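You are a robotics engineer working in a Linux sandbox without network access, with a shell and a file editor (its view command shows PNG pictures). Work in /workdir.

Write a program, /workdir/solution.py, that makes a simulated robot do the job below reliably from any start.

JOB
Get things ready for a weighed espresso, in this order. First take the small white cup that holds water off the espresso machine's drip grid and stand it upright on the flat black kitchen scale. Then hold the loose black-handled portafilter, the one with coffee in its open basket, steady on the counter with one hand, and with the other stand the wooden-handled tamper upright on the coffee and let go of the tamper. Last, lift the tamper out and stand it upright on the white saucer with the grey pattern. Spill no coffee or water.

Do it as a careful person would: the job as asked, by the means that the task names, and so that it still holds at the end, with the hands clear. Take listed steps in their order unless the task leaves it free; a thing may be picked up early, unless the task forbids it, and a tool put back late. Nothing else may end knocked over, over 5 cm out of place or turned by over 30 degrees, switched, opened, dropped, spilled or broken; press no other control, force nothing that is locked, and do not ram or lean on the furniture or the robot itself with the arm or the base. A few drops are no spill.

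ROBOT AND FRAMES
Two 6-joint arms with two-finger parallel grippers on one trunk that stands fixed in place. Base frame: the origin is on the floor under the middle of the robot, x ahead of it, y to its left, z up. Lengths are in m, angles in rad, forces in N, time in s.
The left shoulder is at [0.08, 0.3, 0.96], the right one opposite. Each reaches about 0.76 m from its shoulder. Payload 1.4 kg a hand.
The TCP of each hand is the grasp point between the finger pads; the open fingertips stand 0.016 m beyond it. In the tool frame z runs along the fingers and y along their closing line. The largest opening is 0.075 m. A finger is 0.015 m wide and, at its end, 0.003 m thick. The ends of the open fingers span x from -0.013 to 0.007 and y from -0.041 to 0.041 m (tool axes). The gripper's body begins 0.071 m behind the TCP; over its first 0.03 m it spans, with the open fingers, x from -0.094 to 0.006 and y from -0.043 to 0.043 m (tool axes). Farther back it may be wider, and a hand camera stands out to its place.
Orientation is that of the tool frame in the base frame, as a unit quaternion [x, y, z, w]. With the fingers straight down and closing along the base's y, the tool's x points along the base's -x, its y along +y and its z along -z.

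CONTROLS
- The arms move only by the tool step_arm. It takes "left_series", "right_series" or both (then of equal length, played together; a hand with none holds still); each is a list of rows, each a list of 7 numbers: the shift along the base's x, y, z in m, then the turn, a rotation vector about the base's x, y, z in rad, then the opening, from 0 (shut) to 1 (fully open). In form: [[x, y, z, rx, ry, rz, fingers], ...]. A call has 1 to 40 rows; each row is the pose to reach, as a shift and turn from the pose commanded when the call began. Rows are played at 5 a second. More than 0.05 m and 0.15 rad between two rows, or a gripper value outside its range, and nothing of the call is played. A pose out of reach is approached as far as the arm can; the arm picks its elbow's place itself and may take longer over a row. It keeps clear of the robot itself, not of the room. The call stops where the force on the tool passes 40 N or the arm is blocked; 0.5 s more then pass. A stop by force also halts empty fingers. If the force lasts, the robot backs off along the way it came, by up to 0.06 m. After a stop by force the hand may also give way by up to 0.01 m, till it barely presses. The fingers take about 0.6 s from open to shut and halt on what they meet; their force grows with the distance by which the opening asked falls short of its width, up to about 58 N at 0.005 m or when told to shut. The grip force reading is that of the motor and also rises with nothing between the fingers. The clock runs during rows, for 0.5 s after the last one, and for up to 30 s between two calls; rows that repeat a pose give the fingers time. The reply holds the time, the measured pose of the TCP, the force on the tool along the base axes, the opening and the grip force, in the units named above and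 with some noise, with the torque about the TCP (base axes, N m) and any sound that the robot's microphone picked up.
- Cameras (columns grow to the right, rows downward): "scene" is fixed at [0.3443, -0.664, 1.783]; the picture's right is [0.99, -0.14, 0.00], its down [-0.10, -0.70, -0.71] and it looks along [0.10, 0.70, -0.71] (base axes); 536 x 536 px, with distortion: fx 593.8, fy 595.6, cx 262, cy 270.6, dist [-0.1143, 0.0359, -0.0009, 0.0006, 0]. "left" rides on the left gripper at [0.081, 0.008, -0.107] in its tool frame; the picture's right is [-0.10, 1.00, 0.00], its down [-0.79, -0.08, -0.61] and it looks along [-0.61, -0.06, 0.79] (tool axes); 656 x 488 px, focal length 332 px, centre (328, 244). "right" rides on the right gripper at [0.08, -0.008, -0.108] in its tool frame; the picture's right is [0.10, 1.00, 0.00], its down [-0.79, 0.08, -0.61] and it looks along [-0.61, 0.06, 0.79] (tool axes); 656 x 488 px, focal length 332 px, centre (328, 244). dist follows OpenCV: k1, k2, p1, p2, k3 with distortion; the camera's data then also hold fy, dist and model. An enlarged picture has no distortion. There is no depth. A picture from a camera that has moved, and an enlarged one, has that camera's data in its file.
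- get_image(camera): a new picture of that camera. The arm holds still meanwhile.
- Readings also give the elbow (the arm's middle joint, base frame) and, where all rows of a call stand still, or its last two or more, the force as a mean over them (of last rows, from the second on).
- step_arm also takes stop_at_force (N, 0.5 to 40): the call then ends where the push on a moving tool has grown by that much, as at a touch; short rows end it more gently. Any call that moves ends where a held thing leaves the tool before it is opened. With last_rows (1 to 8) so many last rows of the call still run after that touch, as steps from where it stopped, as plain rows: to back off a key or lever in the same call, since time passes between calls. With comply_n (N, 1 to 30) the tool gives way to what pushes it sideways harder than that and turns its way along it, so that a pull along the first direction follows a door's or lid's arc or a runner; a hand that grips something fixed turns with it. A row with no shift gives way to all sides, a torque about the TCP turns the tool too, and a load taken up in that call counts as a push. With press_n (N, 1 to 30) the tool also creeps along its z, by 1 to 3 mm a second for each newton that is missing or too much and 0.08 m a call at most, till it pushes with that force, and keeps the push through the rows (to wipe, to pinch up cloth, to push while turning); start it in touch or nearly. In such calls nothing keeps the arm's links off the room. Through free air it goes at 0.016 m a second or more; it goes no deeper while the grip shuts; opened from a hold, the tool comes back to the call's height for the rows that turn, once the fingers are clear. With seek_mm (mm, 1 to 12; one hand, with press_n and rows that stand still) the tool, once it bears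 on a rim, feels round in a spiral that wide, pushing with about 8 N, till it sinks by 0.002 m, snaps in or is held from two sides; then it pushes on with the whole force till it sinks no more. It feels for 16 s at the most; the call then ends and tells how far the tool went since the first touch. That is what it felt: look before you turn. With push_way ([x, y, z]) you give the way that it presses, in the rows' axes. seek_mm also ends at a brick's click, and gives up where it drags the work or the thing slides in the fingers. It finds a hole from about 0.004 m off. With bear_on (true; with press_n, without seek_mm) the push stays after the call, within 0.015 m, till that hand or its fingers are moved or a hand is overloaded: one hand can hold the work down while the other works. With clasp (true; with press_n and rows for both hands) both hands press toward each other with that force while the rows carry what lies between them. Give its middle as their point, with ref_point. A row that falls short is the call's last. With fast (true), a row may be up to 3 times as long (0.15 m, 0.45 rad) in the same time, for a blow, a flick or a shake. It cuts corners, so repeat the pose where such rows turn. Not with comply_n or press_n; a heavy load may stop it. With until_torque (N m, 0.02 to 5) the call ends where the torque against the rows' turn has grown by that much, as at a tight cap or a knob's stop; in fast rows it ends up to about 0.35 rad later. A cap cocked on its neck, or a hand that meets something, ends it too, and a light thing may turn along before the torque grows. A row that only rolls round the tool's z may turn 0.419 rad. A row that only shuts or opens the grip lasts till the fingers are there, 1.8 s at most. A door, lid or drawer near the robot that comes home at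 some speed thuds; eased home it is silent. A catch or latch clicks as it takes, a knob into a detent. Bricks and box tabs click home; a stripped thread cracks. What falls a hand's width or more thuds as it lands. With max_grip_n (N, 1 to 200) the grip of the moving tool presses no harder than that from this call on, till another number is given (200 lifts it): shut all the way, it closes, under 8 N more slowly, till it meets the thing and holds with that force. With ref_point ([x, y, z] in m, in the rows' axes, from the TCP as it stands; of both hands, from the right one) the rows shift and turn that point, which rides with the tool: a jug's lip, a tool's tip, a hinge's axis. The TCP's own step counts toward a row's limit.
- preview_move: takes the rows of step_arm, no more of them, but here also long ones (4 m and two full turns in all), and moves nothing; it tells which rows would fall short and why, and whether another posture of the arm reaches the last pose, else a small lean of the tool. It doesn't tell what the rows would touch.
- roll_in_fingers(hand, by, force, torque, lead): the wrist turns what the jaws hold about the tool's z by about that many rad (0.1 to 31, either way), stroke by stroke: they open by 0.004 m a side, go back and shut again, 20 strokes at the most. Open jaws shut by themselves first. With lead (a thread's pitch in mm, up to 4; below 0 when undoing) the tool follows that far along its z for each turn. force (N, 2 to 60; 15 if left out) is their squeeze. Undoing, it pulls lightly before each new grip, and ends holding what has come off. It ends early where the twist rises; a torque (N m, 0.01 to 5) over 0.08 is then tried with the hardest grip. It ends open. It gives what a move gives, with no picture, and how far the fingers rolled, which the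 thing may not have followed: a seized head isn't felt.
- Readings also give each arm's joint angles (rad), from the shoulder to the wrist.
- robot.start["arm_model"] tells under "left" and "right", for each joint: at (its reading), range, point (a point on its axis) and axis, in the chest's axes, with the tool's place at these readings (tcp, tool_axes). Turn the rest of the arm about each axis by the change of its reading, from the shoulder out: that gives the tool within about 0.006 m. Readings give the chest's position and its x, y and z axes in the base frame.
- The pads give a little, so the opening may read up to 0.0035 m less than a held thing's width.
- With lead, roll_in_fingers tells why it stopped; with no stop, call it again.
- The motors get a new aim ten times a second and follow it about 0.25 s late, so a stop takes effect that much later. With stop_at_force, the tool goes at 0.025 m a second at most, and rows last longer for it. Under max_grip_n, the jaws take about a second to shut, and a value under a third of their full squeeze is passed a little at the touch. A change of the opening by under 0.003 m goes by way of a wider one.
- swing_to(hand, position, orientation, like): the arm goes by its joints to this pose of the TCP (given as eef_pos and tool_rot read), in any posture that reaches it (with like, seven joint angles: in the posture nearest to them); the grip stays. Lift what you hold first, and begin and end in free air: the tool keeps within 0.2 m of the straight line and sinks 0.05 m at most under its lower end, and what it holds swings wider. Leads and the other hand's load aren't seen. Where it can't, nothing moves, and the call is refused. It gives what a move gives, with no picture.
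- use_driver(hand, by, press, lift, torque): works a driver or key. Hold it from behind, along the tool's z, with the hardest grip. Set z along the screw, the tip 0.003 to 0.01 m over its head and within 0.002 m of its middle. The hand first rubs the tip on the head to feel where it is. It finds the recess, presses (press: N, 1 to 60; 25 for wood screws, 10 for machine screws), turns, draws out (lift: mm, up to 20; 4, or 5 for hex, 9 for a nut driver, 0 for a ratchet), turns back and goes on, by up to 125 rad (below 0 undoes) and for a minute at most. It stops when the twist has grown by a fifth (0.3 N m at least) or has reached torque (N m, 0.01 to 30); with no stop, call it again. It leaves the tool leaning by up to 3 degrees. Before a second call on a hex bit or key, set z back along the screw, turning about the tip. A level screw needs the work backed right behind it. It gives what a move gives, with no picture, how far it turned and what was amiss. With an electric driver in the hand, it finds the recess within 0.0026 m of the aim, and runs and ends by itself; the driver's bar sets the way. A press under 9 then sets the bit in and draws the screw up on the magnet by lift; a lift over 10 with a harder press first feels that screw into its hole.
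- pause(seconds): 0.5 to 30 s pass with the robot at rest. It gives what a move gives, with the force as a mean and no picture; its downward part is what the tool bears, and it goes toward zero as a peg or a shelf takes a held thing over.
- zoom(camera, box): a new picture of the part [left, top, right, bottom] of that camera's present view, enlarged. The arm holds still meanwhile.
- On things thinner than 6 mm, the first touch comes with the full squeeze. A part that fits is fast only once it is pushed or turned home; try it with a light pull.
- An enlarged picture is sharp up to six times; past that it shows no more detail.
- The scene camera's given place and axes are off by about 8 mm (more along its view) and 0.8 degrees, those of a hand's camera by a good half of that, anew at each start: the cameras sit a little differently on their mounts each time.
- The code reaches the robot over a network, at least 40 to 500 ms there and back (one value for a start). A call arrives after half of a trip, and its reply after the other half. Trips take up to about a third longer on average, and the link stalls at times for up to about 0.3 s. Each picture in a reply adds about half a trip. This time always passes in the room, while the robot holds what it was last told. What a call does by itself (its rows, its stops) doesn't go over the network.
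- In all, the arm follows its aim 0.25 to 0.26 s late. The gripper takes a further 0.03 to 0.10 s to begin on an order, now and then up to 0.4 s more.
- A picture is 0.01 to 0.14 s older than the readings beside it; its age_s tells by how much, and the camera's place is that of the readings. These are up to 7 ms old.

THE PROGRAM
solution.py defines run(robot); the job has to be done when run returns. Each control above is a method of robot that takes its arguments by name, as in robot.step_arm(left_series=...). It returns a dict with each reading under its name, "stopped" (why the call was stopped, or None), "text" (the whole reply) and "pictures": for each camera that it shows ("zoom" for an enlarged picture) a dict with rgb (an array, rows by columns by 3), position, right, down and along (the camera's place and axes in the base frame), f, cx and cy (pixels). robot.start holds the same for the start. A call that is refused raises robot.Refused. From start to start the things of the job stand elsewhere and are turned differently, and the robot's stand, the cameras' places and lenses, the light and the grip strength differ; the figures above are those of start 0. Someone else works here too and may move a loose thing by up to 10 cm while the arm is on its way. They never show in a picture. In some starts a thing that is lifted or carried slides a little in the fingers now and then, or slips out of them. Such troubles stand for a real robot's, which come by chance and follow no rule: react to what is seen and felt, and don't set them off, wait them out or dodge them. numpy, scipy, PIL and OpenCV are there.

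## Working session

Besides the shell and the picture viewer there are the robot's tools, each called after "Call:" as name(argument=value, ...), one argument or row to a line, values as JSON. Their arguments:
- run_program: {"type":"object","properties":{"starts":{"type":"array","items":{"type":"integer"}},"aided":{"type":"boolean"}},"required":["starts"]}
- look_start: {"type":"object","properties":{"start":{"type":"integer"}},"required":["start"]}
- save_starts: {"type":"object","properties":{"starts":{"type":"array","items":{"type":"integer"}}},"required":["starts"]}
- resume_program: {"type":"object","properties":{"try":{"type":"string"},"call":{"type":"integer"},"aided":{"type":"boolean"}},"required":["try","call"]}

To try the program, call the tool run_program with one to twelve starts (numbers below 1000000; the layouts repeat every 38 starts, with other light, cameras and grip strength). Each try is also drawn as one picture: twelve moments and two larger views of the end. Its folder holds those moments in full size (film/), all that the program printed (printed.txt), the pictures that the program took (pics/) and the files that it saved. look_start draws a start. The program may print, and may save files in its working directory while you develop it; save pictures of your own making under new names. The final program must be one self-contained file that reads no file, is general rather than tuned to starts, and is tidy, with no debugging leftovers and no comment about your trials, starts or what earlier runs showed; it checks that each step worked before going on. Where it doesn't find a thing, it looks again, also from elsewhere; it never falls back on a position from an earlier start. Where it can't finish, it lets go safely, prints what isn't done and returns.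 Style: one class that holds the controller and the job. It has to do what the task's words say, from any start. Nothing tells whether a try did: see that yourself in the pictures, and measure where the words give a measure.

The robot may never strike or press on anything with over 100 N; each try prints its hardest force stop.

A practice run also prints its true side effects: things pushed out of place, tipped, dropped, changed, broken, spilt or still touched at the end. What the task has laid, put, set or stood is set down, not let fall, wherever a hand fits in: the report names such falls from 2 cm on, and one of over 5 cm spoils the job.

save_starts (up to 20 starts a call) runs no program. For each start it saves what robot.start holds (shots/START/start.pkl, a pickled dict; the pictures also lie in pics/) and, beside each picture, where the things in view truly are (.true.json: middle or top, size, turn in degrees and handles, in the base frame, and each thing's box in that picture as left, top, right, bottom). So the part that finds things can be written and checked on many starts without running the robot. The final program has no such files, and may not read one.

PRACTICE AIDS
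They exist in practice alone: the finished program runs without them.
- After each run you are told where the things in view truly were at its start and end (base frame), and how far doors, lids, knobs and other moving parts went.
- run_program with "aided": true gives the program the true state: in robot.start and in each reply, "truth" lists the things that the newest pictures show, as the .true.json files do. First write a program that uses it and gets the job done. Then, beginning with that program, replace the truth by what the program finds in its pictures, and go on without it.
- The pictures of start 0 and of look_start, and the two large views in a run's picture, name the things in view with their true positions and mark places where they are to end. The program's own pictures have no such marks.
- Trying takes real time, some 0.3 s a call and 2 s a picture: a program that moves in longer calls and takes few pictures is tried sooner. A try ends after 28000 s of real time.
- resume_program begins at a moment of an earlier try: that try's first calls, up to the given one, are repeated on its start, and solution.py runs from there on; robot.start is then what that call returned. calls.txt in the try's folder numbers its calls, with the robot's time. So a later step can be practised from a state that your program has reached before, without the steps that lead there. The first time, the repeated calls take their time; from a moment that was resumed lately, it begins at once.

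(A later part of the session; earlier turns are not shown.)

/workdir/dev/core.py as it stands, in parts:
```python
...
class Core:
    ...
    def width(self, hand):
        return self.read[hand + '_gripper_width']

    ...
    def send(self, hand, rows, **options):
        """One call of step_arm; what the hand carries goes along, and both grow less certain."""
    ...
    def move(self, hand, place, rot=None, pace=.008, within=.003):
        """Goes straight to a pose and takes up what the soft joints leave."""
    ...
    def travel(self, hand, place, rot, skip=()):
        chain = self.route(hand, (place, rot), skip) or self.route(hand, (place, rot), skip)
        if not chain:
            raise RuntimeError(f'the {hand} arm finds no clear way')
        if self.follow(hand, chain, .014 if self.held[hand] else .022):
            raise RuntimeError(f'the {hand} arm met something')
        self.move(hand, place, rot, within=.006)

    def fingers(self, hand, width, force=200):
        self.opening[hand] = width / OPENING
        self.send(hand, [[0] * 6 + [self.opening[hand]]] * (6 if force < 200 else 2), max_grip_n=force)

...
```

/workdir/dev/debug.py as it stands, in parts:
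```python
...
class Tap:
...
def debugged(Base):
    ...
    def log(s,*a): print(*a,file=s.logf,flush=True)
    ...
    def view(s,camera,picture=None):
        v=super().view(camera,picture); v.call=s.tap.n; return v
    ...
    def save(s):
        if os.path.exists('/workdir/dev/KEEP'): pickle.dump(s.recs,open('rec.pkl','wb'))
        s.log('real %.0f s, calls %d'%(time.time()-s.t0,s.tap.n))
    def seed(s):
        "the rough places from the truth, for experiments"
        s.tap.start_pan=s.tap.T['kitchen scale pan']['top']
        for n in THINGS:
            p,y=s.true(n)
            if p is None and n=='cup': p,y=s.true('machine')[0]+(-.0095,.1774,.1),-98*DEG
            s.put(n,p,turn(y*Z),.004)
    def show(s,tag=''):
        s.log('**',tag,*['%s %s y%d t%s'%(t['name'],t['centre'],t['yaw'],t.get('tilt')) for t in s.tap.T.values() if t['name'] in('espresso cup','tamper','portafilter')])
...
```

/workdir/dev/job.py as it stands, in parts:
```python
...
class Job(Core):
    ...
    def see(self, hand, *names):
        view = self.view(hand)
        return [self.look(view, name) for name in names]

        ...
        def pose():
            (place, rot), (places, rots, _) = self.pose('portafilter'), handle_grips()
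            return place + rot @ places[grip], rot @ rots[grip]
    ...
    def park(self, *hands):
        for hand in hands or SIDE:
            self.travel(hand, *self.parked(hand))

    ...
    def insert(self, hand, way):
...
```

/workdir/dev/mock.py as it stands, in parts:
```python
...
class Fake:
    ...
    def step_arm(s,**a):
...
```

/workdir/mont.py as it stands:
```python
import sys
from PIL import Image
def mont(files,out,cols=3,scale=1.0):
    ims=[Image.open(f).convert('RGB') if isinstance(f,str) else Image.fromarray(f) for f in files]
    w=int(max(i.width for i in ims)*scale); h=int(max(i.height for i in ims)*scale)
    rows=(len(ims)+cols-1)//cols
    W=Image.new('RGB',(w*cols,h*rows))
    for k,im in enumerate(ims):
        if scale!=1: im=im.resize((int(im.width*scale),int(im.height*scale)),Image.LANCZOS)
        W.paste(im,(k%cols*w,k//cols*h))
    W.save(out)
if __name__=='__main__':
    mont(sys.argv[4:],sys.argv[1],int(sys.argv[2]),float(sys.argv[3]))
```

Call:
run_program(
  starts=[35],
  aided=true,
)

```text
start 35: the program ran to its end; ended at 91 s after 42 calls; force stops 0; side effects: espresso cup tipped; spilled 42 ml or g; espresso cup was dropped, not set down; something was spilt; espresso cup was let fall 8 cm into its place; picture: runs/013_start35/film.png
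truly, at the start (base frame, m): espresso cup middle [0.772, 0.237, 1.032], turned -98.0 degrees; kitchen scale pan top [0.478, 0.28, 0.923], turned -90.0 degrees; portafilter middle [0.416, -0.014, 0.938], turned -95.0 degrees; tamper middle [0.4, 0.142, 0.948], turned -112.0 degrees; left portafilter top [0.487, -0.02, 0.955], turned -95.0 degrees; saucer middle [0.422, -0.263, 0.913], turned 48.0 degrees; kitchen scale tare button middle [0.374, 0.225, 0.924], slid to -0.0 (shut 0.0, open 0.002); kitchen scale middle [0.46, 0.28, 0.914], turned -90.0 degrees; steel milk jug middle [0.598, -0.43, 0.96], turned -95.0 degrees; dosing cup middle [0.6, -0.58, 0.935], turned -90.0 degrees; dry rag middle [0.668, 0.131, 0.917], its own corners [[0.611, 0.19, 0.908], [0.607, 0.18, 0.914], [0.591, 0.169, 0.915], [0.612, 0.189, 0.924]], 29% lying open
truly, at the end (base frame, m): espresso cup middle [0.461, 0.34, 0.943], turned -72.0 degrees; kitchen scale pan top [0.478, 0.28, 0.923], turned -90.0 degrees; portafilter middle [0.416, -0.014, 0.938], turned -95.0 degrees; tamper middle [0.4, 0.142, 0.948], turned -112.0 degrees; left portafilter top [0.487, -0.02, 0.955], turned -95.0 degrees; saucer middle [0.422, -0.263, 0.913], turned 48.0 degrees; kitchen scale middle [0.46, 0.28, 0.914], turned -90.0 degrees; kitchen scale tare button middle [0.374, 0.225, 0.924], slid to -0.0 (shut 0.0, open 0.002); steel milk jug middle [0.598, -0.43, 0.96], turned -95.0 degrees; left brew lever middle [0.747, 0.41, 1.312], turned to -28.0 degrees (shut -28.0, open 28.0); hot water spout middle [0.805, 0.235, 1.138], turned to 0.0 degrees (shut -24.0, open 24.0); drip grid middle [0.767, 0.229, 1.015], turned -90.0 degrees; portafilter middle [0.714, 0.082, 1.123], turned -100.0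 degrees; dry rag middle [0.668, 0.131, 0.917], its own corners [[0.611, 0.19, 0.908], [0.607, 0.18, 0.914], [0.591, 0.169, 0.915], [0.612, 0.189, 0.924]], 29% lying open
truly, parts that move: kitchen scale tare button slides from 0 (shut) to 2 (open) mm: -0 at the start, -0 to -0 on the way, -0 at the end; hot water spout turns from -24 (shut) to 24 (open) degrees: 0 at the start, 0 to 0 on the way, 0 at the end; left brew lever turns from -28 (shut) to 28 (open) degrees: -28 at the start, -28 to -28 on the way, -28 at the end; right brew lever turns from -28 (shut) to 28 (open) degrees: -28 at the start, -28 to -28 on the way, -28 at the end; boiler up key slides from 0 (shut) to 1 (open) mm: -0 at the start, -0 to -0 on the way, -0 at the end; boiler set key slides from 0 (shut) to 1 (open) mm: -0 at the start, -0 to -0 on the way, -0 at the end; boiler down key slides from 0 (shut) to 1 (open) mm: -0 at the start, -0 to -0 on the way, -0 at the end; left temperature up key slides from 0 (shut) to 1 (open) mm: -0 at the start, -0 to -0 on the way, -0 at the end
EXC
```

```bash
cd /workdir/runs/013_start35; sed -n '/plan/,$p' log.txt | cut -c1-210 | sed 's/ portafilter \[.*//; s/ tamper \[0.*//' | head -90; python ../../mont.py /tmp/a.png 4 0.6 fits/*cup.jpg
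```

```text
plan cup left [0.393 0.45  0.905] 0.0130 swing 0 pitch 7
   #9 t26.6 r n2 d [-0.9  4.8  0.6] p [0.3144, -0.2981, 1.1282] F [1.9, -1.4, 3.1] w 0.075 0.0   
   #10 t27.7 l n2 d [0. 0. 0.] p [0.3211, 0.2994, 1.1283] F [-1.5, 0.0, -2.5] w 0.075 0.0 {'max_grip_n': 200}  
   #11 t32.9 l n22 d [364.9 -47.4 -39.9] p [0.6826, 0.2534, 1.0896] F [-6.0, 1.2, -1.4] w 0.075 0.1   
  see 10 (#12) left cup [q0.53 s0.54 v0.80] [q0.77 s0.47 v0.78] [q0.64 s0.43 v0.80] [q0.92 s0.47 v0.77] d [-7.4  2.3 -2.2] r [ 0.8 -1.2  2.2] sd [0.9 0.4 0.3]
     -> [0.7718 0.2479 1.0049] err [-1.6  0.5 -0.1] tilt [0. 0.] cam b [-5.3  0.3  2.7] w [ 1.4 -2.4  0.4]
   #13 t36.9 l n10 d [ 33.2   3.6 -40.6] p [0.7153, 0.2533, 1.05] F [-6.3, -0.1, -0.4] w 0.075 0.0   
  see 11 (#14) left cup [q0.79 s0.68 v1.00] [q0.79 s0.59 v1.00] [q0.60 s0.42 v1.00] [q0.79 s0.68 v1.00] d [-0.6  4.2 -0.5] r [ 0.6 -1.5 -0.1] sd [0.6 0.4 0.3]
     -> [0.7716 0.2481 1.0049] err [-1.8  0.7 -0.1] tilt [0.  0.1] cam b [-4.6 -3.8  3.6] w [ 1.4 -2.   0.8]
   #15 t39.9 l n6 d [27.5 -0.5 -9.6] p [0.7452, 0.2526, 1.0455] F [-8.9, 0.5, -0.6] w 0.075 0.1   
  see 12 (#16) left cup [q0.87 s0.62 v0.81] d [ 0.3  0.9 -0.5] r [ 0.4 -0.8 -1.1] sd [0.7 0.4 0.3]
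     -> [0.7716 0.2481 1.0049] err [-1.8  0.7 -0.1] tilt [0.  0.1] cam b [-4.6 -4.5  4.3] w [ 1.3 -1.8  0.9]
   #17 t42.5 l n6 d [28.8  1.6 -5.8] p [0.7735, 0.2525, 1.0435] F [-13.6, 0.6, -2.6] w 0.075 0.1   
   #18 t43.6 l n2 d [ 0.6  0.6 -3.6] p [0.7749, 0.2533, 1.0389] F [-10.8, 1.1, -2.7] w 0.075 0.0   
  see 13 (#19) left cup [q0.29 s0.41 v0.43] [q0.34 s0.30 v0.46] [q0.19 s0.28 v0.47] [q0.37 s0.30 v0.44] d [-11.   11.4   1.4] r [ 0.3 -0.1 -9. ] sd [2.2 1.5 1.1]
  see 14 (#19) left cup [q0.28 s0.40 v0.40] [q0.25 s0.40 v0.56] [q0.34 s0.40 v0.32] d [-22.1 -83.6 -11. ] r [   0.3   -0.2 -115.4] sd [3.6 3.7 3.2]
miss [-0.9322 -0.5793 -0.8426]
   #20 t48.0 l n6 d [0. 0. 0.] p [0.7748, 0.2535, 1.0391] F [-0.2, 0.2, 2.3] w 0.0618 27.3 {'max_grip_n': 30}  
** taken espresso cup [0.78, 0.237, 1.032] y-72 t0
   #21 t49.9 l n6 d [-16.5   0.8  18.1] p [0.761, 0.2539, 1.0398] F [9.1, 0.0, 0.5] w 0.0618 26.8   
   #22 t51.4 l n4 d [-1.2  0.3 13.6] p [0.7583, 0.2546, 1.0405] F [-2.6, -0.1, -3.2] w 0.0618 26.7   
   #23 t52.9 l n4 d [ 1.4 -0.1  4.3] p [0.7588, 0.2546, 1.0407] F [8.8, -0.7, 0.4] w 0.0618 27.5   
   #24 t54.4 l n4 d [ 2.1 -2.1 16.6] p [0.7599, 0.2543, 1.0454] F [3.3, 0.3, -2.5] w 0.0618 26.7   
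   #25 t55.5 l n2 d [-0.1  0.   3.7] p [0.7606, 0.2539, 1.0499] F [3.2, -1.3, -2.1] w 0.0618 27.2   
  see 15 (#26) left cup [q0.65 s0.35 v0.65] [q0.27 s0.32 v0.71] [q0.33 s0.29 v0.72] [q0.67 s0.35 v0.65] d [9.3 0.7 2.9] r [ 0.  -7.2 21.2] sd [0.4 0.5 0.3]
     -> [0.7613 0.2488 1.0171] err [-2.5 -0.2  4.1] tilt [ 4.9 -0.3] cam b [-9.  -4.7  2.9] w [ 1.3 -1.3  0.7]
** lifted espresso cup [0.767, 0.239, 1.041] y-72 t1
bring pitch 12 swing -14 lean 0 merit 0.023
   #27 t63.7 l n23 d [-222.3   59.     4.3] p [0.5389, 0.3137, 1.0712] F [6.7, 0.5, -0.2] w 0.0618 28.1   
   #28 t66.3 l n23 d [-145.3  140.  -112.8] p [0.455, 0.3604, 1.0601] F [-1.5, 0.4, 0.3] w 0.0411 0.0  stopped in row 10 (left hand): the held thing left the tool; the commanded pose is now the measured one {'s
TROUBLE the left arm met something
   #29 t68.0 l n2 d [0. 0. 0.] p [0.4557, 0.3601, 1.0609] F [-1.9, -0.3, -1.1] w 0.075 0.1 {'max_grip_n': 200}  
   #30 t70.5 l n9 d [-50.6  12.1   5. ] p [0.4092, 0.3722, 1.0689] F [3.2, 0.4, 0.9] w 0.075 0.0   
   #31 t73.7 l n12 d [-87.1 -67.2  60. ] p [0.3181, 0.306, 1.1265] F [-2.3, 0.8, -3.7] w 0.075 0.0   
   #32 t74.8 r n2 d [-5.5 -6.5 -2.2] p [0.3105, -0.3023, 1.1265] F [2.0, -0.3, 2.9] w 0.075 0.0   
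plan cup left None 0.0250 swing 0 pitch 52
   #33 t76.1 r n2 d [6.3 6.5 1.2] p [0.3131, -0.2978, 1.1273] F [-1.2, -1.1, -1.2] w 0.075 0.0   
   #34 t77.2 l n2 d [0. 0. 0.] p [0.3182, 0.3059, 1.1267] F [-2.7, 1.1, -3.3] w 0.075 0.1 {'max_grip_n': 200}  
   #35 t79.6 l n8 d [84.2 44.2 47.9] p [0.4021, 0.3479, 1.1753] F [-3.9, -0.9, -4.0] w 0.075 0.0   
  see 16 (#36) left cup [q0.20 s0.27 v1.00] [q0.17 s0.23 v0.84] [q0.13 s0.13 v0.89] [q0.20 s0.27 v1.00] d [43.5 -9.5  7.3] r [-2.7  3.1 12.3] sd [3.4 1.1 1.7]
  see 17 (#36) left cup [q0.26 s0.45 v1.00] [q0.32 s0.44 v1.00] [q0.20 s0.43 v1.00] [q0.33 s0.44 v1.00] d [  53.9 -139.1  -28.2] r [  8.2  -5.6 -44. ] sd [1.8 1.6 1.4]
TROUBLE the cup is not where it was
   #37 t84.6 l n7 d [-83.7 -44.4 -46.4] p [0.3223, 0.3063, 1.1297] F [1.3, 1.5, 1.2] w 0.075 0.1   
   #38 t85.8 r n2 d [-0.5 -5.9 -0.7] p [0.3143, -0.3016, 1.127] F [1.2, 0.7, 1.4] w 0.075 0.0   
plan cup left None 0.0250 swing 0 pitch 52
   #39 t87.2 r n2 d [-5.5  5.  -1.7] p [0.3116, -0.2989, 1.1252] F [0.3, -1.3, 1.8] w 0.075 0.1   
   #40 t88.3 l n2 d [0. 0. 0.] p [0.3223, 0.3062, 1.1297] F [1.3, 0.0, 0.7] w 0.075 0.0 {'max_grip_n': 200}  
   #41 t90.5 l n7 d [80.6 45.1 44.1] p [0.4, 0.3493, 1.1737] F [-4.7, -1.1, -6.8] w 0.075 0.1   
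  see 18 (#42) left cup [q0.19 s0.26 v1.00] [q0.16 s0.23 v0.99] [q0.17 s0.23 v0.99] [q0.20 s0.26 v1.00] d [47.  -3.9  5.6] r [-0.9  2.  15.1] sd [3.4 1.2 1.7]
  see 19 (#42) left cup [q0.30 s0.45 v1.00] [q0.50 s0.42 v1.00] [q0.50 s0.40 v1.00] [q0.48 s0.42 v1.00] d [118.6 -19.8   7.6] r [  8.1  -4.7 -44.2] sd [2.7 1.1 1.2]
Traceback (most recent call last):
  File "solution.py", line 13, in run
    b.work()
    ~~~~~~^^
  File "/workdir/dev/job.py", line 335, in work
    self.persist(self.relocate, 'cup', 'scale', PAN)
    ~~~~~~~~~~~~^^^^^^^^^^^^^^^^^^^^^^^^^^^^^^^^^^^^
  File "/workdir/dev/job.py", line 331, in persist
    return step(*args)
  File "/workdir/dev/job.py", line 250, in relocate
    self.pick(hand, name, rot)
    ~~~~~~~~~^^^^^^^^^^^^^^^^^
  File "/workdir/dev/job.py", line 224, in pick
    self.take(hand, name, lambda: (self.pose(name)[0] + THINGS[name].grip * Z - rot @ THINGS[name].seat, rot))
    ~~~~~~~~~^^^^^^^^^^^^^^^^^^^^^^^^^^^^^^^^^^^^^^^^^^^^^^^^^^^^^^^^^^^^^^^^^^^^^^^^^^^^^^^^^^^^^^^^^^^^^^^^^
  File "/workdir/dev/job.py", line 159, in take
    raise RuntimeError(f'the {name} is not where it was')
RuntimeError: the cup is not where it was

real 182 s, calls 42
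```

View /tmp/a.png

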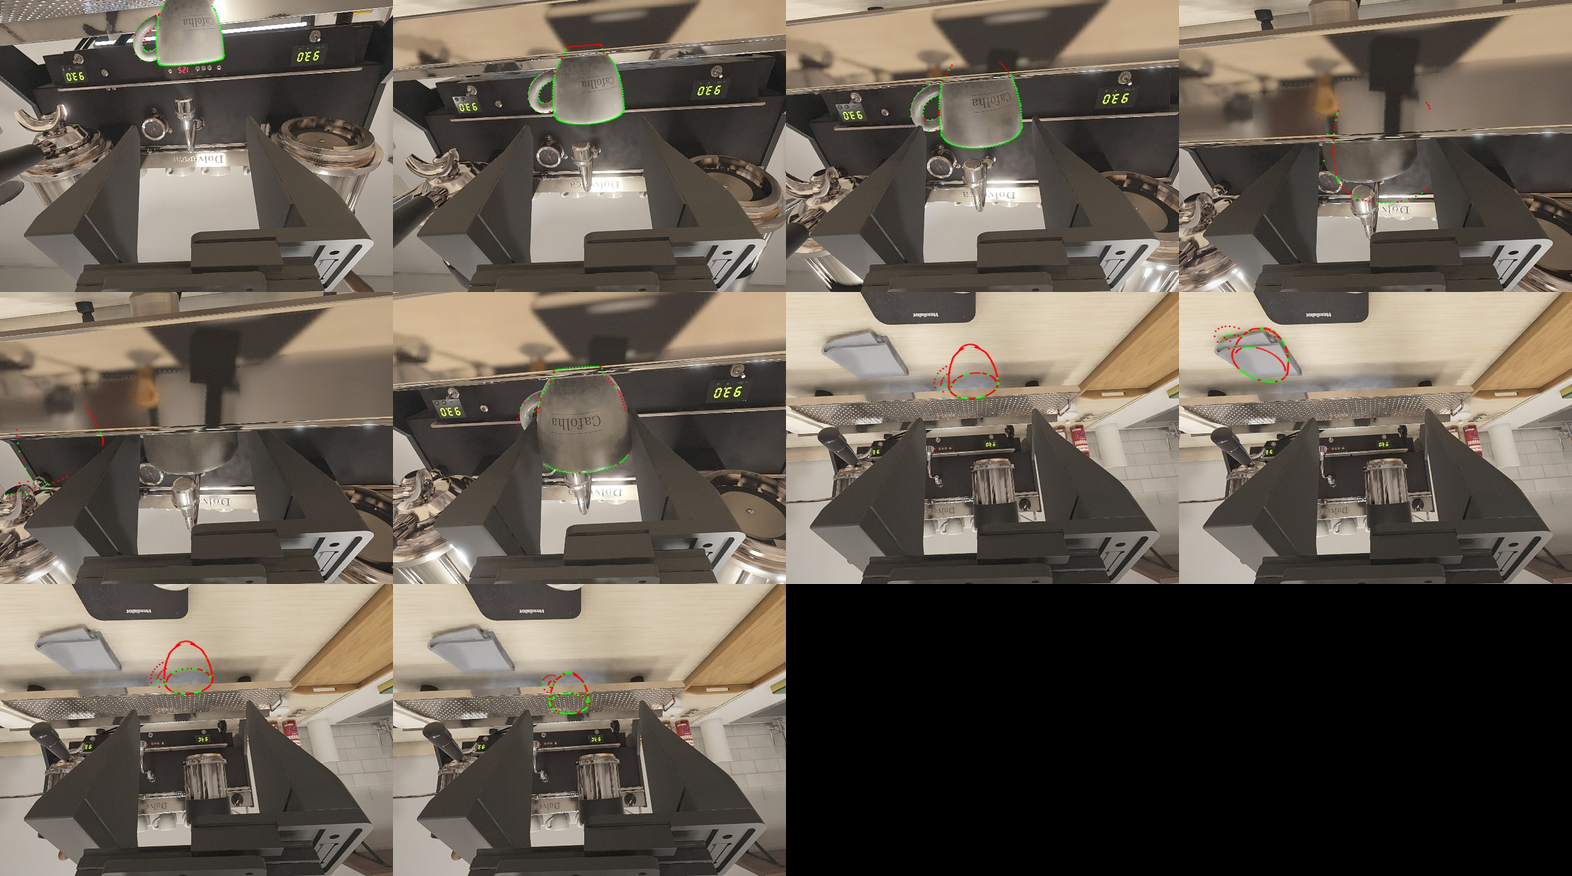

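```bash
cd /workdir/runs/013_start35; grep "#28" log.txt; sed -n 18,30p calls.txt | cut -c1-300; ls film; cat printed.txt
```

```text
   #28 t66.3 l n23 d [-145.3  140.  -112.8] p [0.455, 0.3604, 1.0601] F [-1.5, 0.4, 0.3] w 0.0411 0.0  stopped in row 10 (left hand): the held thing left the tool; the commanded pose is now the measured one {'stopped in row 10 (left hand)': 'the held thing left the tool; the commanded pose is now the measured one'}
18 43.6 s step_arm
19 43.8 s get_image
20 48.0 s step_arm
21 49.9 s step_arm
22 51.4 s step_arm
23 52.9 s step_arm
24 54.4 s step_arm
25 55.5 s step_arm
26 55.6 s get_image
27 63.7 s step_arm
28 66.3 s step_arm
29 68.0 s step_arm
30 70.5 s step_arm
00_0s.png
01_1s.png
02_11s.png
03_17s.png
04_27s.png
05_40s.png
06_48s.png
07_64s.png
08_71s.png
09_76s.png
10_91s.png
11_91s.png
EXC
```

View /workdir/runs/013_start35/film.png

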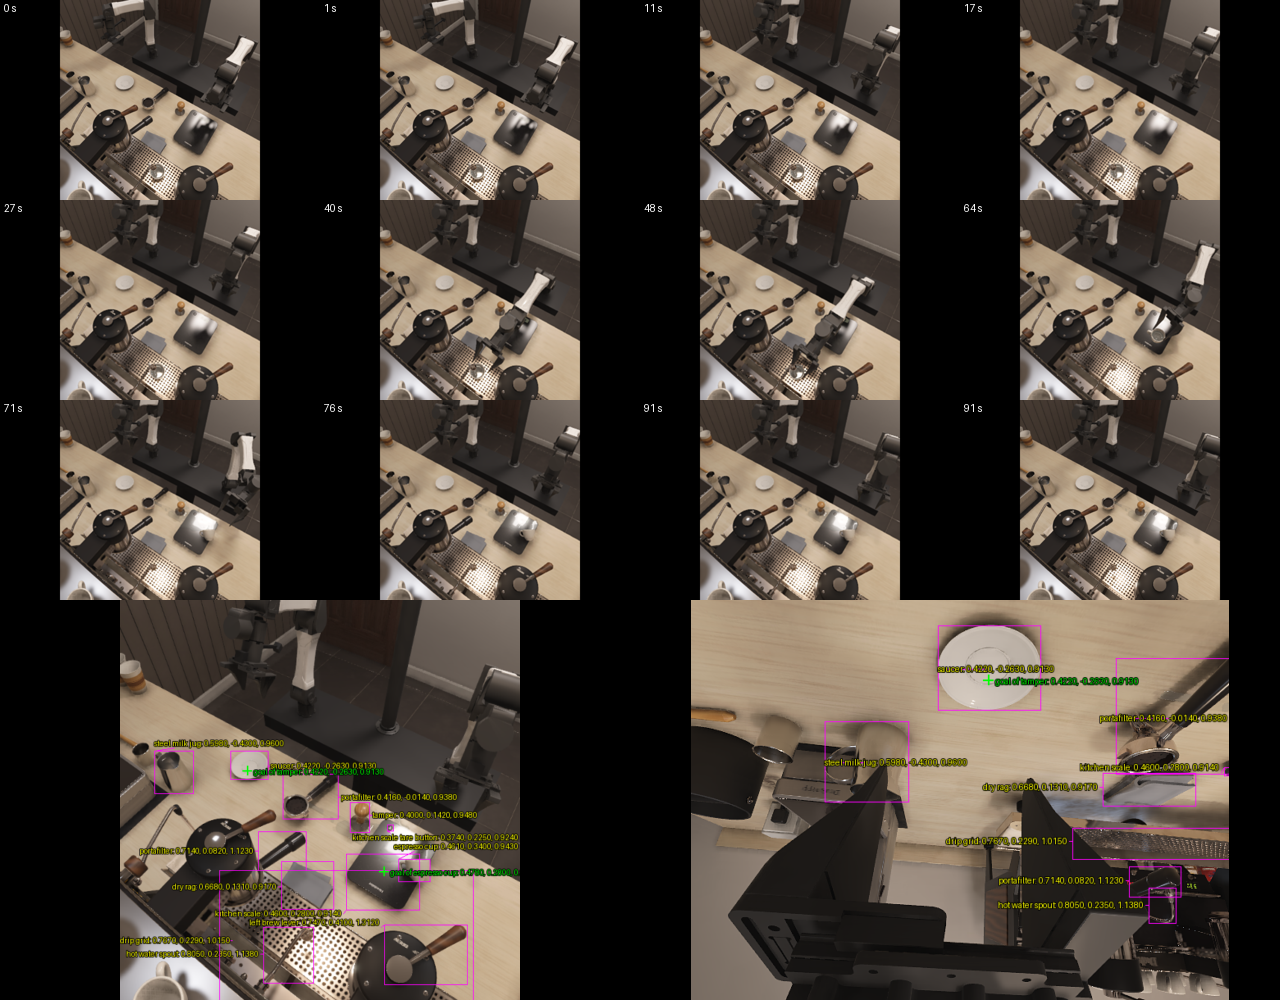

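```bash
cd /workdir; cp solution.py dev/main_aided.py; cat > solution.py <<'E'
import numpy as np
from scipy.spatial.transform import Rotation
def run(robot):
    f=open('log.txt','w')
    robot.get_image(camera='left')
    for k in range(22):
        d=np.array([-.016,.005,.001]) if k>1 else np.array([0,0,.004])
        r=robot.step_arm(left_series=[[*d,0,0,0,0]])
        t=[t for t in r['truth'] if t['name']=='espresso cup' and t['centre'][2]<1.2]
        print(k,r['time'],r['left_eef_pos'],r['left_gripper_width'],r['left_grasp_force'],[(np.round((np.array(x['centre'])-r['left_eef_pos'])*1e3,1).tolist(),x['yaw'],x['tilt']) for x in t],r['stopped'],file=f,flush=True)
        if r['stopped']: print(r['text'],file=f); break
E
```

```text
(no output)
```

Call:
resume_program(
  try="013_start35",
  call=26,
  aided=true,
)

```text
start 35: the program ran to its end; ended at 77 s after 23 calls; force stops 0; side effects: espresso cup is still touched; picture: runs/014_start35/film.png
truly, at the start (base frame, m): espresso cup middle [0.772, 0.237, 1.032], turned -98.0 degrees; kitchen scale pan top [0.478, 0.28, 0.923], turned -90.0 degrees; portafilter middle [0.416, -0.014, 0.938], turned -95.0 degrees; tamper middle [0.4, 0.142, 0.948], turned -112.0 degrees; left portafilter top [0.487, -0.02, 0.955], turned -95.0 degrees; saucer middle [0.422, -0.263, 0.913], turned 48.0 degrees; kitchen scale tare button middle [0.374, 0.225, 0.924], slid to -0.0 (shut 0.0, open 0.002); kitchen scale middle [0.46, 0.28, 0.914], turned -90.0 degrees; steel milk jug middle [0.598, -0.43, 0.96], turned -95.0 degrees; dosing cup middle [0.6, -0.58, 0.935], turned -90.0 degrees; dry rag middle [0.668, 0.131, 0.917], its own corners [[0.611, 0.19, 0.908], [0.607, 0.18, 0.914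], [0.591, 0.169, 0.915], [0.612, 0.189, 0.924]], 29% lying open
truly, at the end (base frame, m): espresso cup middle [0.446, 0.346, 1.084], turned -72.0 degrees; kitchen scale pan top [0.478, 0.28, 0.923], turned -90.0 degrees; portafilter middle [0.416, -0.014, 0.938], turned -95.0 degrees; tamper middle [0.4, 0.142, 0.948], turned -112.0 degrees; left portafilter top [0.487, -0.02, 0.955], turned -95.0 degrees; saucer middle [0.422, -0.263, 0.913], turned 48.0 degrees; kitchen scale middle [0.46, 0.28, 0.914], turned -90.0 degrees; kitchen scale tare button middle [0.374, 0.225, 0.924], slid to -0.0 (shut 0.0, open 0.002); steel milk jug middle [0.598, -0.43, 0.96], turned -95.0 degrees; drip grid middle [0.767, 0.229, 1.015], turned -90.0 degrees; left brew lever middle [0.747, 0.41, 1.312], turned to -28.0 degrees (shut -28.0, open 28.0); dry rag middle [0.668, 0.131, 0.917], its own corners [[0.611, 0.19, 0.908], [0.607, 0.18, 0.914], [0.591, 0.169, 0.915], [0.612, 0.189, 0.924]], 29% lying open; hot water spout middle [0.805, 0.235, 1.138], turned to 0.0 degrees (shut -24.0, open 24.0); portafilter middle [0.714, 0.082, 1.123], turned -100.0 degrees; left group heater switch middle [0.875, 0.407, 1.054], turned to -20.0 degrees (shut 20.0, open -20.0)
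truly, parts that move: kitchen scale tare button slides from 0 (shut) to 2 (open) mm: -0 at the start, -0 to -0 on the way, -0 at the end; hot water spout turns from -24 (shut) to 24 (open) degrees: 0 at the start, 0 to 0 on the way, 0 at the end; left brew lever turns from -28 (shut) to 28 (open) degrees: -28 at the start, -28 to -28 on the way, -28 at the end; right brew lever turns from -28 (shut) to 28 (open) degrees: -28 at the start, -28 to -28 on the way, -28 at the end; left temperature up key slides from 0 (shut) to 1 (open) mm: -0 at the start, -0 to -0 on the way, -0 at the end; left group heater switch turns from 20 (shut) to -20 (open) degrees: -20 at the start, -20 to -20 on the way, -20 at the end; left temperature down key slides from 0 (shut) to 1 (open) mm: -0 at the start, -0 to -0 on the way, -0 at the end; pressure needle turns from -135 (shut) to 135 (open) degrees: -17 at the start, -17 to -17 on the way, -17 at the end
```

```bash
cd /workdir/runs; cat 014*/log.txt | cut -c1-400
```

```text
0 57.0 [0.7614, 0.2538, 1.053] 0.0627 0.8 [([4.6, -14.8, -11.0], -72.0, 2)] None
1 58.4 [0.7617, 0.2539, 1.061] 0.0618 28.5 [([3.3, -13.9, -23.0], -72.0, 3)] None
2 59.3 [0.7448, 0.2579, 1.0632] 0.0618 28.2 [([3.2, -13.9, -23.2], -72.0, 3)] None
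3 60.2 [0.7293, 0.2634, 1.0639] 0.0618 28.5 [([3.7, -13.4, -22.9], -72.0, 3)] None
4 61.1 [0.7121, 0.27, 1.0667] 0.0618 28.0 [([3.9, -14.0, -21.7], -72.0, 3)] None
5 62.1 [0.6969, 0.2744, 1.0691] 0.0618 28.5 [([3.1, -13.4, -22.1], -72.0, 3)] None
6 63.0 [0.6804, 0.2804, 1.073] 0.0618 28.1 [([3.6, -13.4, -22.0], -72.0, 3)] None
7 63.9 [0.6652, 0.2845, 1.0733] 0.0618 28.3 [([3.8, -12.5, -21.3], -72.0, 3)] None
8 64.8 [0.65, 0.288, 1.0765] 0.0618 28.2 [([4.0, -13.0, -21.5], -72.0, 2)] None
9 65.7 [0.634, 0.2936, 1.0769] 0.0618 28.4 [([4.0, -12.6, -20.9], -72.0, 2)] None
10 66.6 [0.6186, 0.2991, 1.0793] 0.0618 28.1 [([4.4, -12.1, -21.3], -72.0, 2)] None
11 67.5 [0.6026, 0.303, 1.0802] 0.0618 28.1 [([4.4, -12.0, -20.2], -72.0, 2)] None
12 68.4 [0.5857, 0.3095, 1.0848] 0.0618 28.2 [([4.3, -11.5, -19.8], -72.0, 2)] None
13 69.3 [0.5701, 0.3141, 1.085] 0.0618 28.3 [([3.9, -11.1, -20.0], -72.0, 2)] None
14 70.2 [0.5556, 0.3198, 1.0896] 0.0618 28.6 [([4.4, -10.8, -19.6], -72.0, 1)] None
15 71.1 [0.5407, 0.3246, 1.0932] 0.0618 28.4 [([4.3, -10.6, -19.2], -72.0, 1)] None
16 72.0 [0.5248, 0.3301, 1.0955] 0.0618 27.9 [([4.2, -11.1, -19.5], -72.0, 1)] None
17 72.9 [0.5086, 0.3356, 1.0966] 0.0618 28.1 [([4.4, -10.6, -18.6], -72.0, 1)] None
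18 73.8 [0.4927, 0.3402, 1.0976] 0.0618 28.0 [([4.3, -10.2, -18.6], -72.0, 1)] None
19 74.7 [0.4758, 0.3458, 1.1003] 0.0618 27.1 [([4.2, -8.8, -20.3], -72.0, 4)] None
20 75.6 [0.4585, 0.3501, 1.1023] 0.0618 27.5 [([4.5, -8.1, -20.3], -72.0, 4)] None
21 76.6 [0.4412, 0.3536, 1.1045] 0.0618 27.9 [([4.8, -7.6, -20.5], -72.0, 4)] None
```

```bash
cd /workdir; cat > solution.py <<'E'
import sys; sys.path.insert(0,'/workdir/dev')
from debug import *
from job import *
def run(robot):
    b=debugged(Job)(robot); h='left'
    try:
        for k in SIDE: b.view(k,robot.start['pictures'][k])
        b.view('scene'); b.seed(); b.park(h)
        b.see(h,'scale','tamper','portafilter')
        for pitch in (12,25):
            R=aim(-.07,pitch*DEG); cam=R@vec(.088,0,-.119)
            P=vec(.48,.28,.923+.045)-cam
            if pitch==25: P=vec(.44,.28,.923+.045)-cam
            b.travel(h,P,R); b.see(h,'cup')
            for k in range(14):
                b.send(h,[[0,0,-.002,0,0,0,1],[0,0,-.004,0,0,0,1]])
                p,r=b.pose(h); b.log('ROW lens above scale %.1f ball centre %.1f'%((p+r@vec(.081,0,-.107))[2]*1e3-923,(p+r@vec(.088,0,-.119))[2]*1e3-923),b.read['left_contact_force'],b.read['left_wrist_torque'])
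                if k in(5,9): b.see(h,'cup')
                if b.read['left_contact_force'][2]>14: break
            b.see(h,'cup'); p,r=b.pose(h); b.log('ROW end %.1f'%((p+r@vec(.088,0,-.119))[2]*1e3-923))
            b.lag[h]*=0
            b.send(h,[[0,0,.02*k,0,0,0,1] for k in (1,2,3,4)])
        R=aim(-.07,8*DEG)
        for back in (.1,.05,.03): b.travel(h,b.pose('cup')[0]+.04*Z-back*R[:,2],R); b.see(h,'cup')
        C=b.pose('cup')[0]+.005*X
        for z in (.044,.036,.03,.025,.02):
            b.move(h,C+z*Z,R,within=.0015); b.fingers(h,0,20); b.log('ROW',z,b.pose(h)[0]-C,b.width(h)); b.show('ROW'); b.fingers(h,OPENING)
    except Exception: b.log(traceback.format_exc()); print('EXC')
    b.save()
E
```

```text
(no output)
```

Call:
run_program(
  starts=[35],
  aided=true,
)

```text
start 35: the program ran to its end; ended at 113 s after 83 calls; force stops 0; side effects: none; picture: runs/015_start35/film.png
truly, at the start (base frame, m): espresso cup middle [0.772, 0.237, 1.032], turned -98.0 degrees; kitchen scale pan top [0.478, 0.28, 0.923], turned -90.0 degrees; portafilter middle [0.416, -0.014, 0.938], turned -95.0 degrees; tamper middle [0.4, 0.142, 0.948], turned -112.0 degrees; left portafilter top [0.487, -0.02, 0.955], turned -95.0 degrees; saucer middle [0.422, -0.263, 0.913], turned 48.0 degrees; kitchen scale tare button middle [0.374, 0.225, 0.924], slid to -0.0 (shut 0.0, open 0.002); kitchen scale middle [0.46, 0.28, 0.914], turned -90.0 degrees; steel milk jug middle [0.598, -0.43, 0.96], turned -95.0 degrees; dosing cup middle [0.6, -0.58, 0.935], turned -90.0 degrees; dry rag middle [0.668, 0.131, 0.917], its own corners [[0.611, 0.19, 0.908], [0.607, 0.18, 0.914], [0.591, 0.169, 0.915], [0.612, 0.189, 0.924]], 29% lying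 open
truly, at the end (base frame, m): espresso cup middle [0.783, 0.24, 1.032], turned -59.0 degrees; portafilter middle [0.416, -0.014, 0.938], turned -95.0 degrees; tamper middle [0.4, 0.142, 0.948], turned -112.0 degrees; left portafilter top [0.487, -0.02, 0.955], turned -95.0 degrees; saucer middle [0.422, -0.263, 0.913], turned 48.0 degrees; drip grid middle [0.767, 0.229, 1.015], turned -90.0 degrees; hot water spout middle [0.805, 0.235, 1.138], turned to 0.0 degrees (shut -24.0, open 24.0); left temperature up key middle [0.884, 0.389, 1.066], slid to -0.0 (shut 0.0, open 0.001); left group heater switch middle [0.875, 0.407, 1.054], turned to -20.0 degrees (shut 20.0, open -20.0); left temperature down key middle [0.884, 0.4, 1.066], slid to -0.0 (shut 0.0, open 0.001); dry rag middle [0.668, 0.131, 0.917], its own corners [[0.611, 0.19, 0.908], [0.607, 0.18, 0.914], [0.591, 0.169, 0.915], [0.612, 0.189, 0.924]], 29% lying open; portafilter middle [0.714, 0.082, 1.123], turned -100.0 degrees; right group heater switch middle [0.875, 0.063, 1.056], turned to -20.0 degrees (shut 20.0, open -20.0); pressure needle middle [0.9, 0.155, 1.186], turned to -17.0 degrees (shut -135.0, open 135.0); right temperature down key middle [0.884, 0.045, 1.066], slid to -0.0 (shut 0.0, open 0.001); right temperature up key middle [0.884, 0.034, 1.066], slid to -0.0 (shut 0.0, open 0.001)
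truly, parts that move: kitchen scale tare button slides from 0 (shut) to 2 (open) mm: -0 at the start, -0 to -0 on the way, -0 at the end; hot water spout turns from -24 (shut) to 24 (open) degrees: 0 at the start, 0 to 0 on the way, 0 at the end; left brew lever turns from -28 (shut) to 28 (open) degrees: -28 at the start, -28 to -28 on the way, -28 at the end; right brew lever turns from -28 (shut) to 28 (open) degrees: -28 at the start, -28 to -28 on the way, -28 at the end; left group heater switch turns from 20 (shut) to -20 (open) degrees: -20 at the start, -20 to -20 on the way, -20 at the end; left temperature up key slides from 0 (shut) to 1 (open) mm: -0 at the start, -0 to -0 on the way, -0 at the end; left temperature down key slides from 0 (shut) to 1 (open) mm: -0 at the start, -0 to -0 on the way, -0 at the end; right group heater switch turns from 20 (shut) to -20 (open) degrees: -20 at the start, -20 to -20 on the way, -20 at the end
```

```bash
cd /workdir/runs; grep -E "ROW|Error|cam b|stopped" 015*/log.txt | cut -c1-150
```

```text
     -> [0.4619 0.2796 0.905 ] err [ 1.9 -0.4 -0. ] tilt [-0.   0.1] cam b [-8.9  1.9  3.2] w [ 1.9 -2.1  0.1]
     -> [0.398  0.1419 0.9051] err [-2.  -0.1  0.1] tilt [ 0. -0.] cam b [-6.2  1.4  2. ] w [ 2.1 -2.1  0.1]
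     -> [ 0.4878 -0.0219  0.9729] err [ 0.8 -1.9 -0.1] tilt [-0.  -2.1] cam b [-7.8  4.2  0.8] w [ 1.7 -2.4  0. ]
     -> [0.7713 0.2477 1.005 ] err [-2.1  0.3 -0. ] tilt [-0.  0.] cam b [-1.5  4.2  2.1] w [ 1.5 -2.5 -0.3]
ROW lens above scale 50.5 ball centre 46.2 [-1.5, 0.4, 2.2] [-0.03, 0.12, 0.02]
ROW lens above scale 49.3 ball centre 44.8 [0.0, 0.5, 1.9] [-0.01, 0.06, -0.02]
ROW lens above scale 44.0 ball centre 39.6 [-0.1, 0.2, 3.9] [-0.04, 0.1, 0.0]
ROW lens above scale 40.4 ball centre 36.0 [0.3, 1.5, 2.5] [-0.02, 0.09, -0.02]
ROW lens above scale 36.8 ball centre 32.4 [0.4, -0.5, 2.4] [-0.01, 0.07, 0.01]
ROW lens above scale 32.4 ball centre 28.0 [1.0, -0.8, 1.4] [-0.03, 0.09, 0.04]
     -> [0.7713 0.2477 1.005 ] err [-2.2  0.3 -0. ] tilt [-0.  0.] cam b [-1.1  3.9  3.2] w [ 1.4 -2.4 -0.4]
ROW lens above scale 30.9 ball centre 26.5 [-0.3, 0.0, 1.5] [-0.02, 0.03, -0.01]
ROW lens above scale 27.0 ball centre 22.5 [0.9, 0.3, 2.4] [-0.03, 0.07, 0.01]
ROW lens above scale 22.0 ball centre 17.6 [-1.0, 0.3, 2.7] [-0.04, 0.09, 0.04]
ROW lens above scale 17.4 ball centre 13.0 [-0.2, 0.7, 1.9] [0.0, 0.08, 0.03]
     -> [0.7713 0.2477 1.0049] err [-2.2  0.3 -0.1] tilt [-0.  0.] cam b [-0.9  3.9  3.7] w [ 1.4 -2.3 -0.4]
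ROW lens above scale 13.9 ball centre 9.5 [-0.1, -0.1, 2.1] [0.0, 0.07, 0.04]
ROW lens above scale 12.5 ball centre 8.0 [1.1, 0.4, 2.8] [0.03, 0.34, -0.05]
ROW lens above scale 12.4 ball centre 7.8 [-0.6, 1.0, 4.3] [0.0, 0.32, 0.02]
ROW lens above scale 12.3 ball centre 7.6 [-0.9, 1.2, 7.8] [0.12, 1.6, -0.01]
     -> [0.7713 0.2477 1.0049] err [-2.1  0.3 -0.1] tilt [-0.  0.] cam b [-1.   4.   4.6] w [ 1.4 -2.3 -0.4]
ROW end 8.6
     -> [0.7713 0.2477 1.0049] err [-2.1  0.3 -0.1] tilt [0. 0.] cam b [-0.1  4.1  3.5] w [ 1.4 -2.  -0.4]
ROW lens above scale 41.9 ball centre 40.6 [-3.3, 0.8, 2.1] [-0.02, 0.12, -0.07]
ROW lens above scale 38.5 ball centre 37.2 [-0.7, 0.5, 2.2] [0.0, 0.13, 0.0]
ROW lens above scale 34.2 ball centre 32.9 [0.1, 0.3, 1.4] [-0.03, 0.08, -0.02]
ROW lens above scale 30.5 ball centre 29.2 [-0.2, 0.4, 2.1] [-0.04, 0.07, -0.04]
ROW lens above scale 27.2 ball centre 25.9 [-0.4, 1.2, 3.7] [-0.06, 0.1, -0.02]
ROW lens above scale 22.6 ball centre 21.3 [-0.3, 0.6, 1.6] [0.02, 0.04, -0.04]
     -> [0.7714 0.2477 1.0049] err [-2.1  0.3 -0.1] tilt [0. 0.] cam b [0.4 3.8 3.6] w [ 1.4 -2.  -0.5]
ROW lens above scale 19.5 ball centre 18.2 [0.2, 0.4, 2.6] [-0.01, 0.08, -0.05]
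ROW lens above scale 14.4 ball centre 13.1 [-0.5, -0.4, 2.5] [0.01, 0.08, -0.01]
ROW lens above scale 11.1 ball centre 9.8 [-0.4, 0.7, 1.8] [-0.03, 0.06, 0.0]
ROW lens above scale 8.9 ball centre 7.6 [0.4, 0.5, 4.1] [0.01, 0.58, -0.08]
     -> [0.7714 0.2477 1.0049] err [-2.1  0.3 -0.1] tilt [0. 0.] cam b [0.7 4.  4. ] w [ 1.4 -2.  -0.5]
ROW lens above scale 9.1 ball centre 7.8 [2.6, 1.1, 6.8] [0.01, 1.33, -0.06]
ROW lens above scale 8.7 ball centre 7.3 [1.1, 1.6, 9.1] [0.11, 1.81, -0.07]
ROW lens above scale 8.7 ball centre 7.3 [0.0, 1.1, 11.7] [0.1, 2.13, -0.02]
ROW lens above scale 8.7 ball centre 7.3 [-2.1, 0.5, 14.1] [0.21, 2.49, 0.0]
     -> [0.7714 0.2477 1.0049] err [-2.1  0.3 -0.1] tilt [0. 0.] cam b [0.4 4.  4.4] w [ 1.4 -2.  -0.5]
ROW end 7.7
     -> [0.7714 0.2477 1.0049] err [-2.1  0.3 -0.1] tilt [0. 0.] cam b [-2.7  2.   4.3] w [ 1.2 -1.7 -0.4]
     -> [0.7713 0.2479 1.0049] err [-2.1  0.5 -0.1] tilt [0. 0.] cam b [-4.5 -3.6  4.6] w [ 1.1 -1.5  0.4]
     -> [0.7713 0.2479 1.0049] err [-2.1  0.5 -0.1] tilt [0. 0.] cam b [-4.5 -4.3  4.4] w [ 1.  -1.3  0.6]
ROW 0.044 [-0.0001  0.0006  0.0394] 0.0612
** ROW espresso cup [0.782, 0.237, 1.032] y-62 t1 portafilter [0.416, -0.014, 0.938] y-95 t2 tamper [0.4, 0.142, 0.948] y-112 t0
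ROW 0.036 [ 0.     -0.0025  0.0431] 0.0612
** ROW espresso cup [0.782, 0.238, 1.032] y-61 t0 portafilter [0.416, -0.014, 0.938] y-95 t2 tamper [0.4, 0.142, 0.948] y-112 t0
ROW 0.03 [-0.0008  0.0033  0.0291] 0.0603
** ROW espresso cup [0.782, 0.24, 1.032] y-63 t1 portafilter [0.416, -0.014, 0.938] y-95 t2 tamper [0.4, 0.142, 0.948] y-112 t0
ROW 0.025 [-0.0005  0.0025  0.0248] 0.0594
** ROW espresso cup [0.782, 0.24, 1.032] y-62 t0 portafilter [0.416, -0.014, 0.938] y-95 t2 tamper [0.4, 0.142, 0.948] y-112 t0
ROW 0.02 [ 0.0011 -0.0018  0.0245] 0.0594
** ROW espresso cup [0.783, 0.24, 1.032] y-59 t1 portafilter [0.416, -0.014, 0.938] y-95 t2 tamper [0.4, 0.142, 0.948] y-112 t0
```

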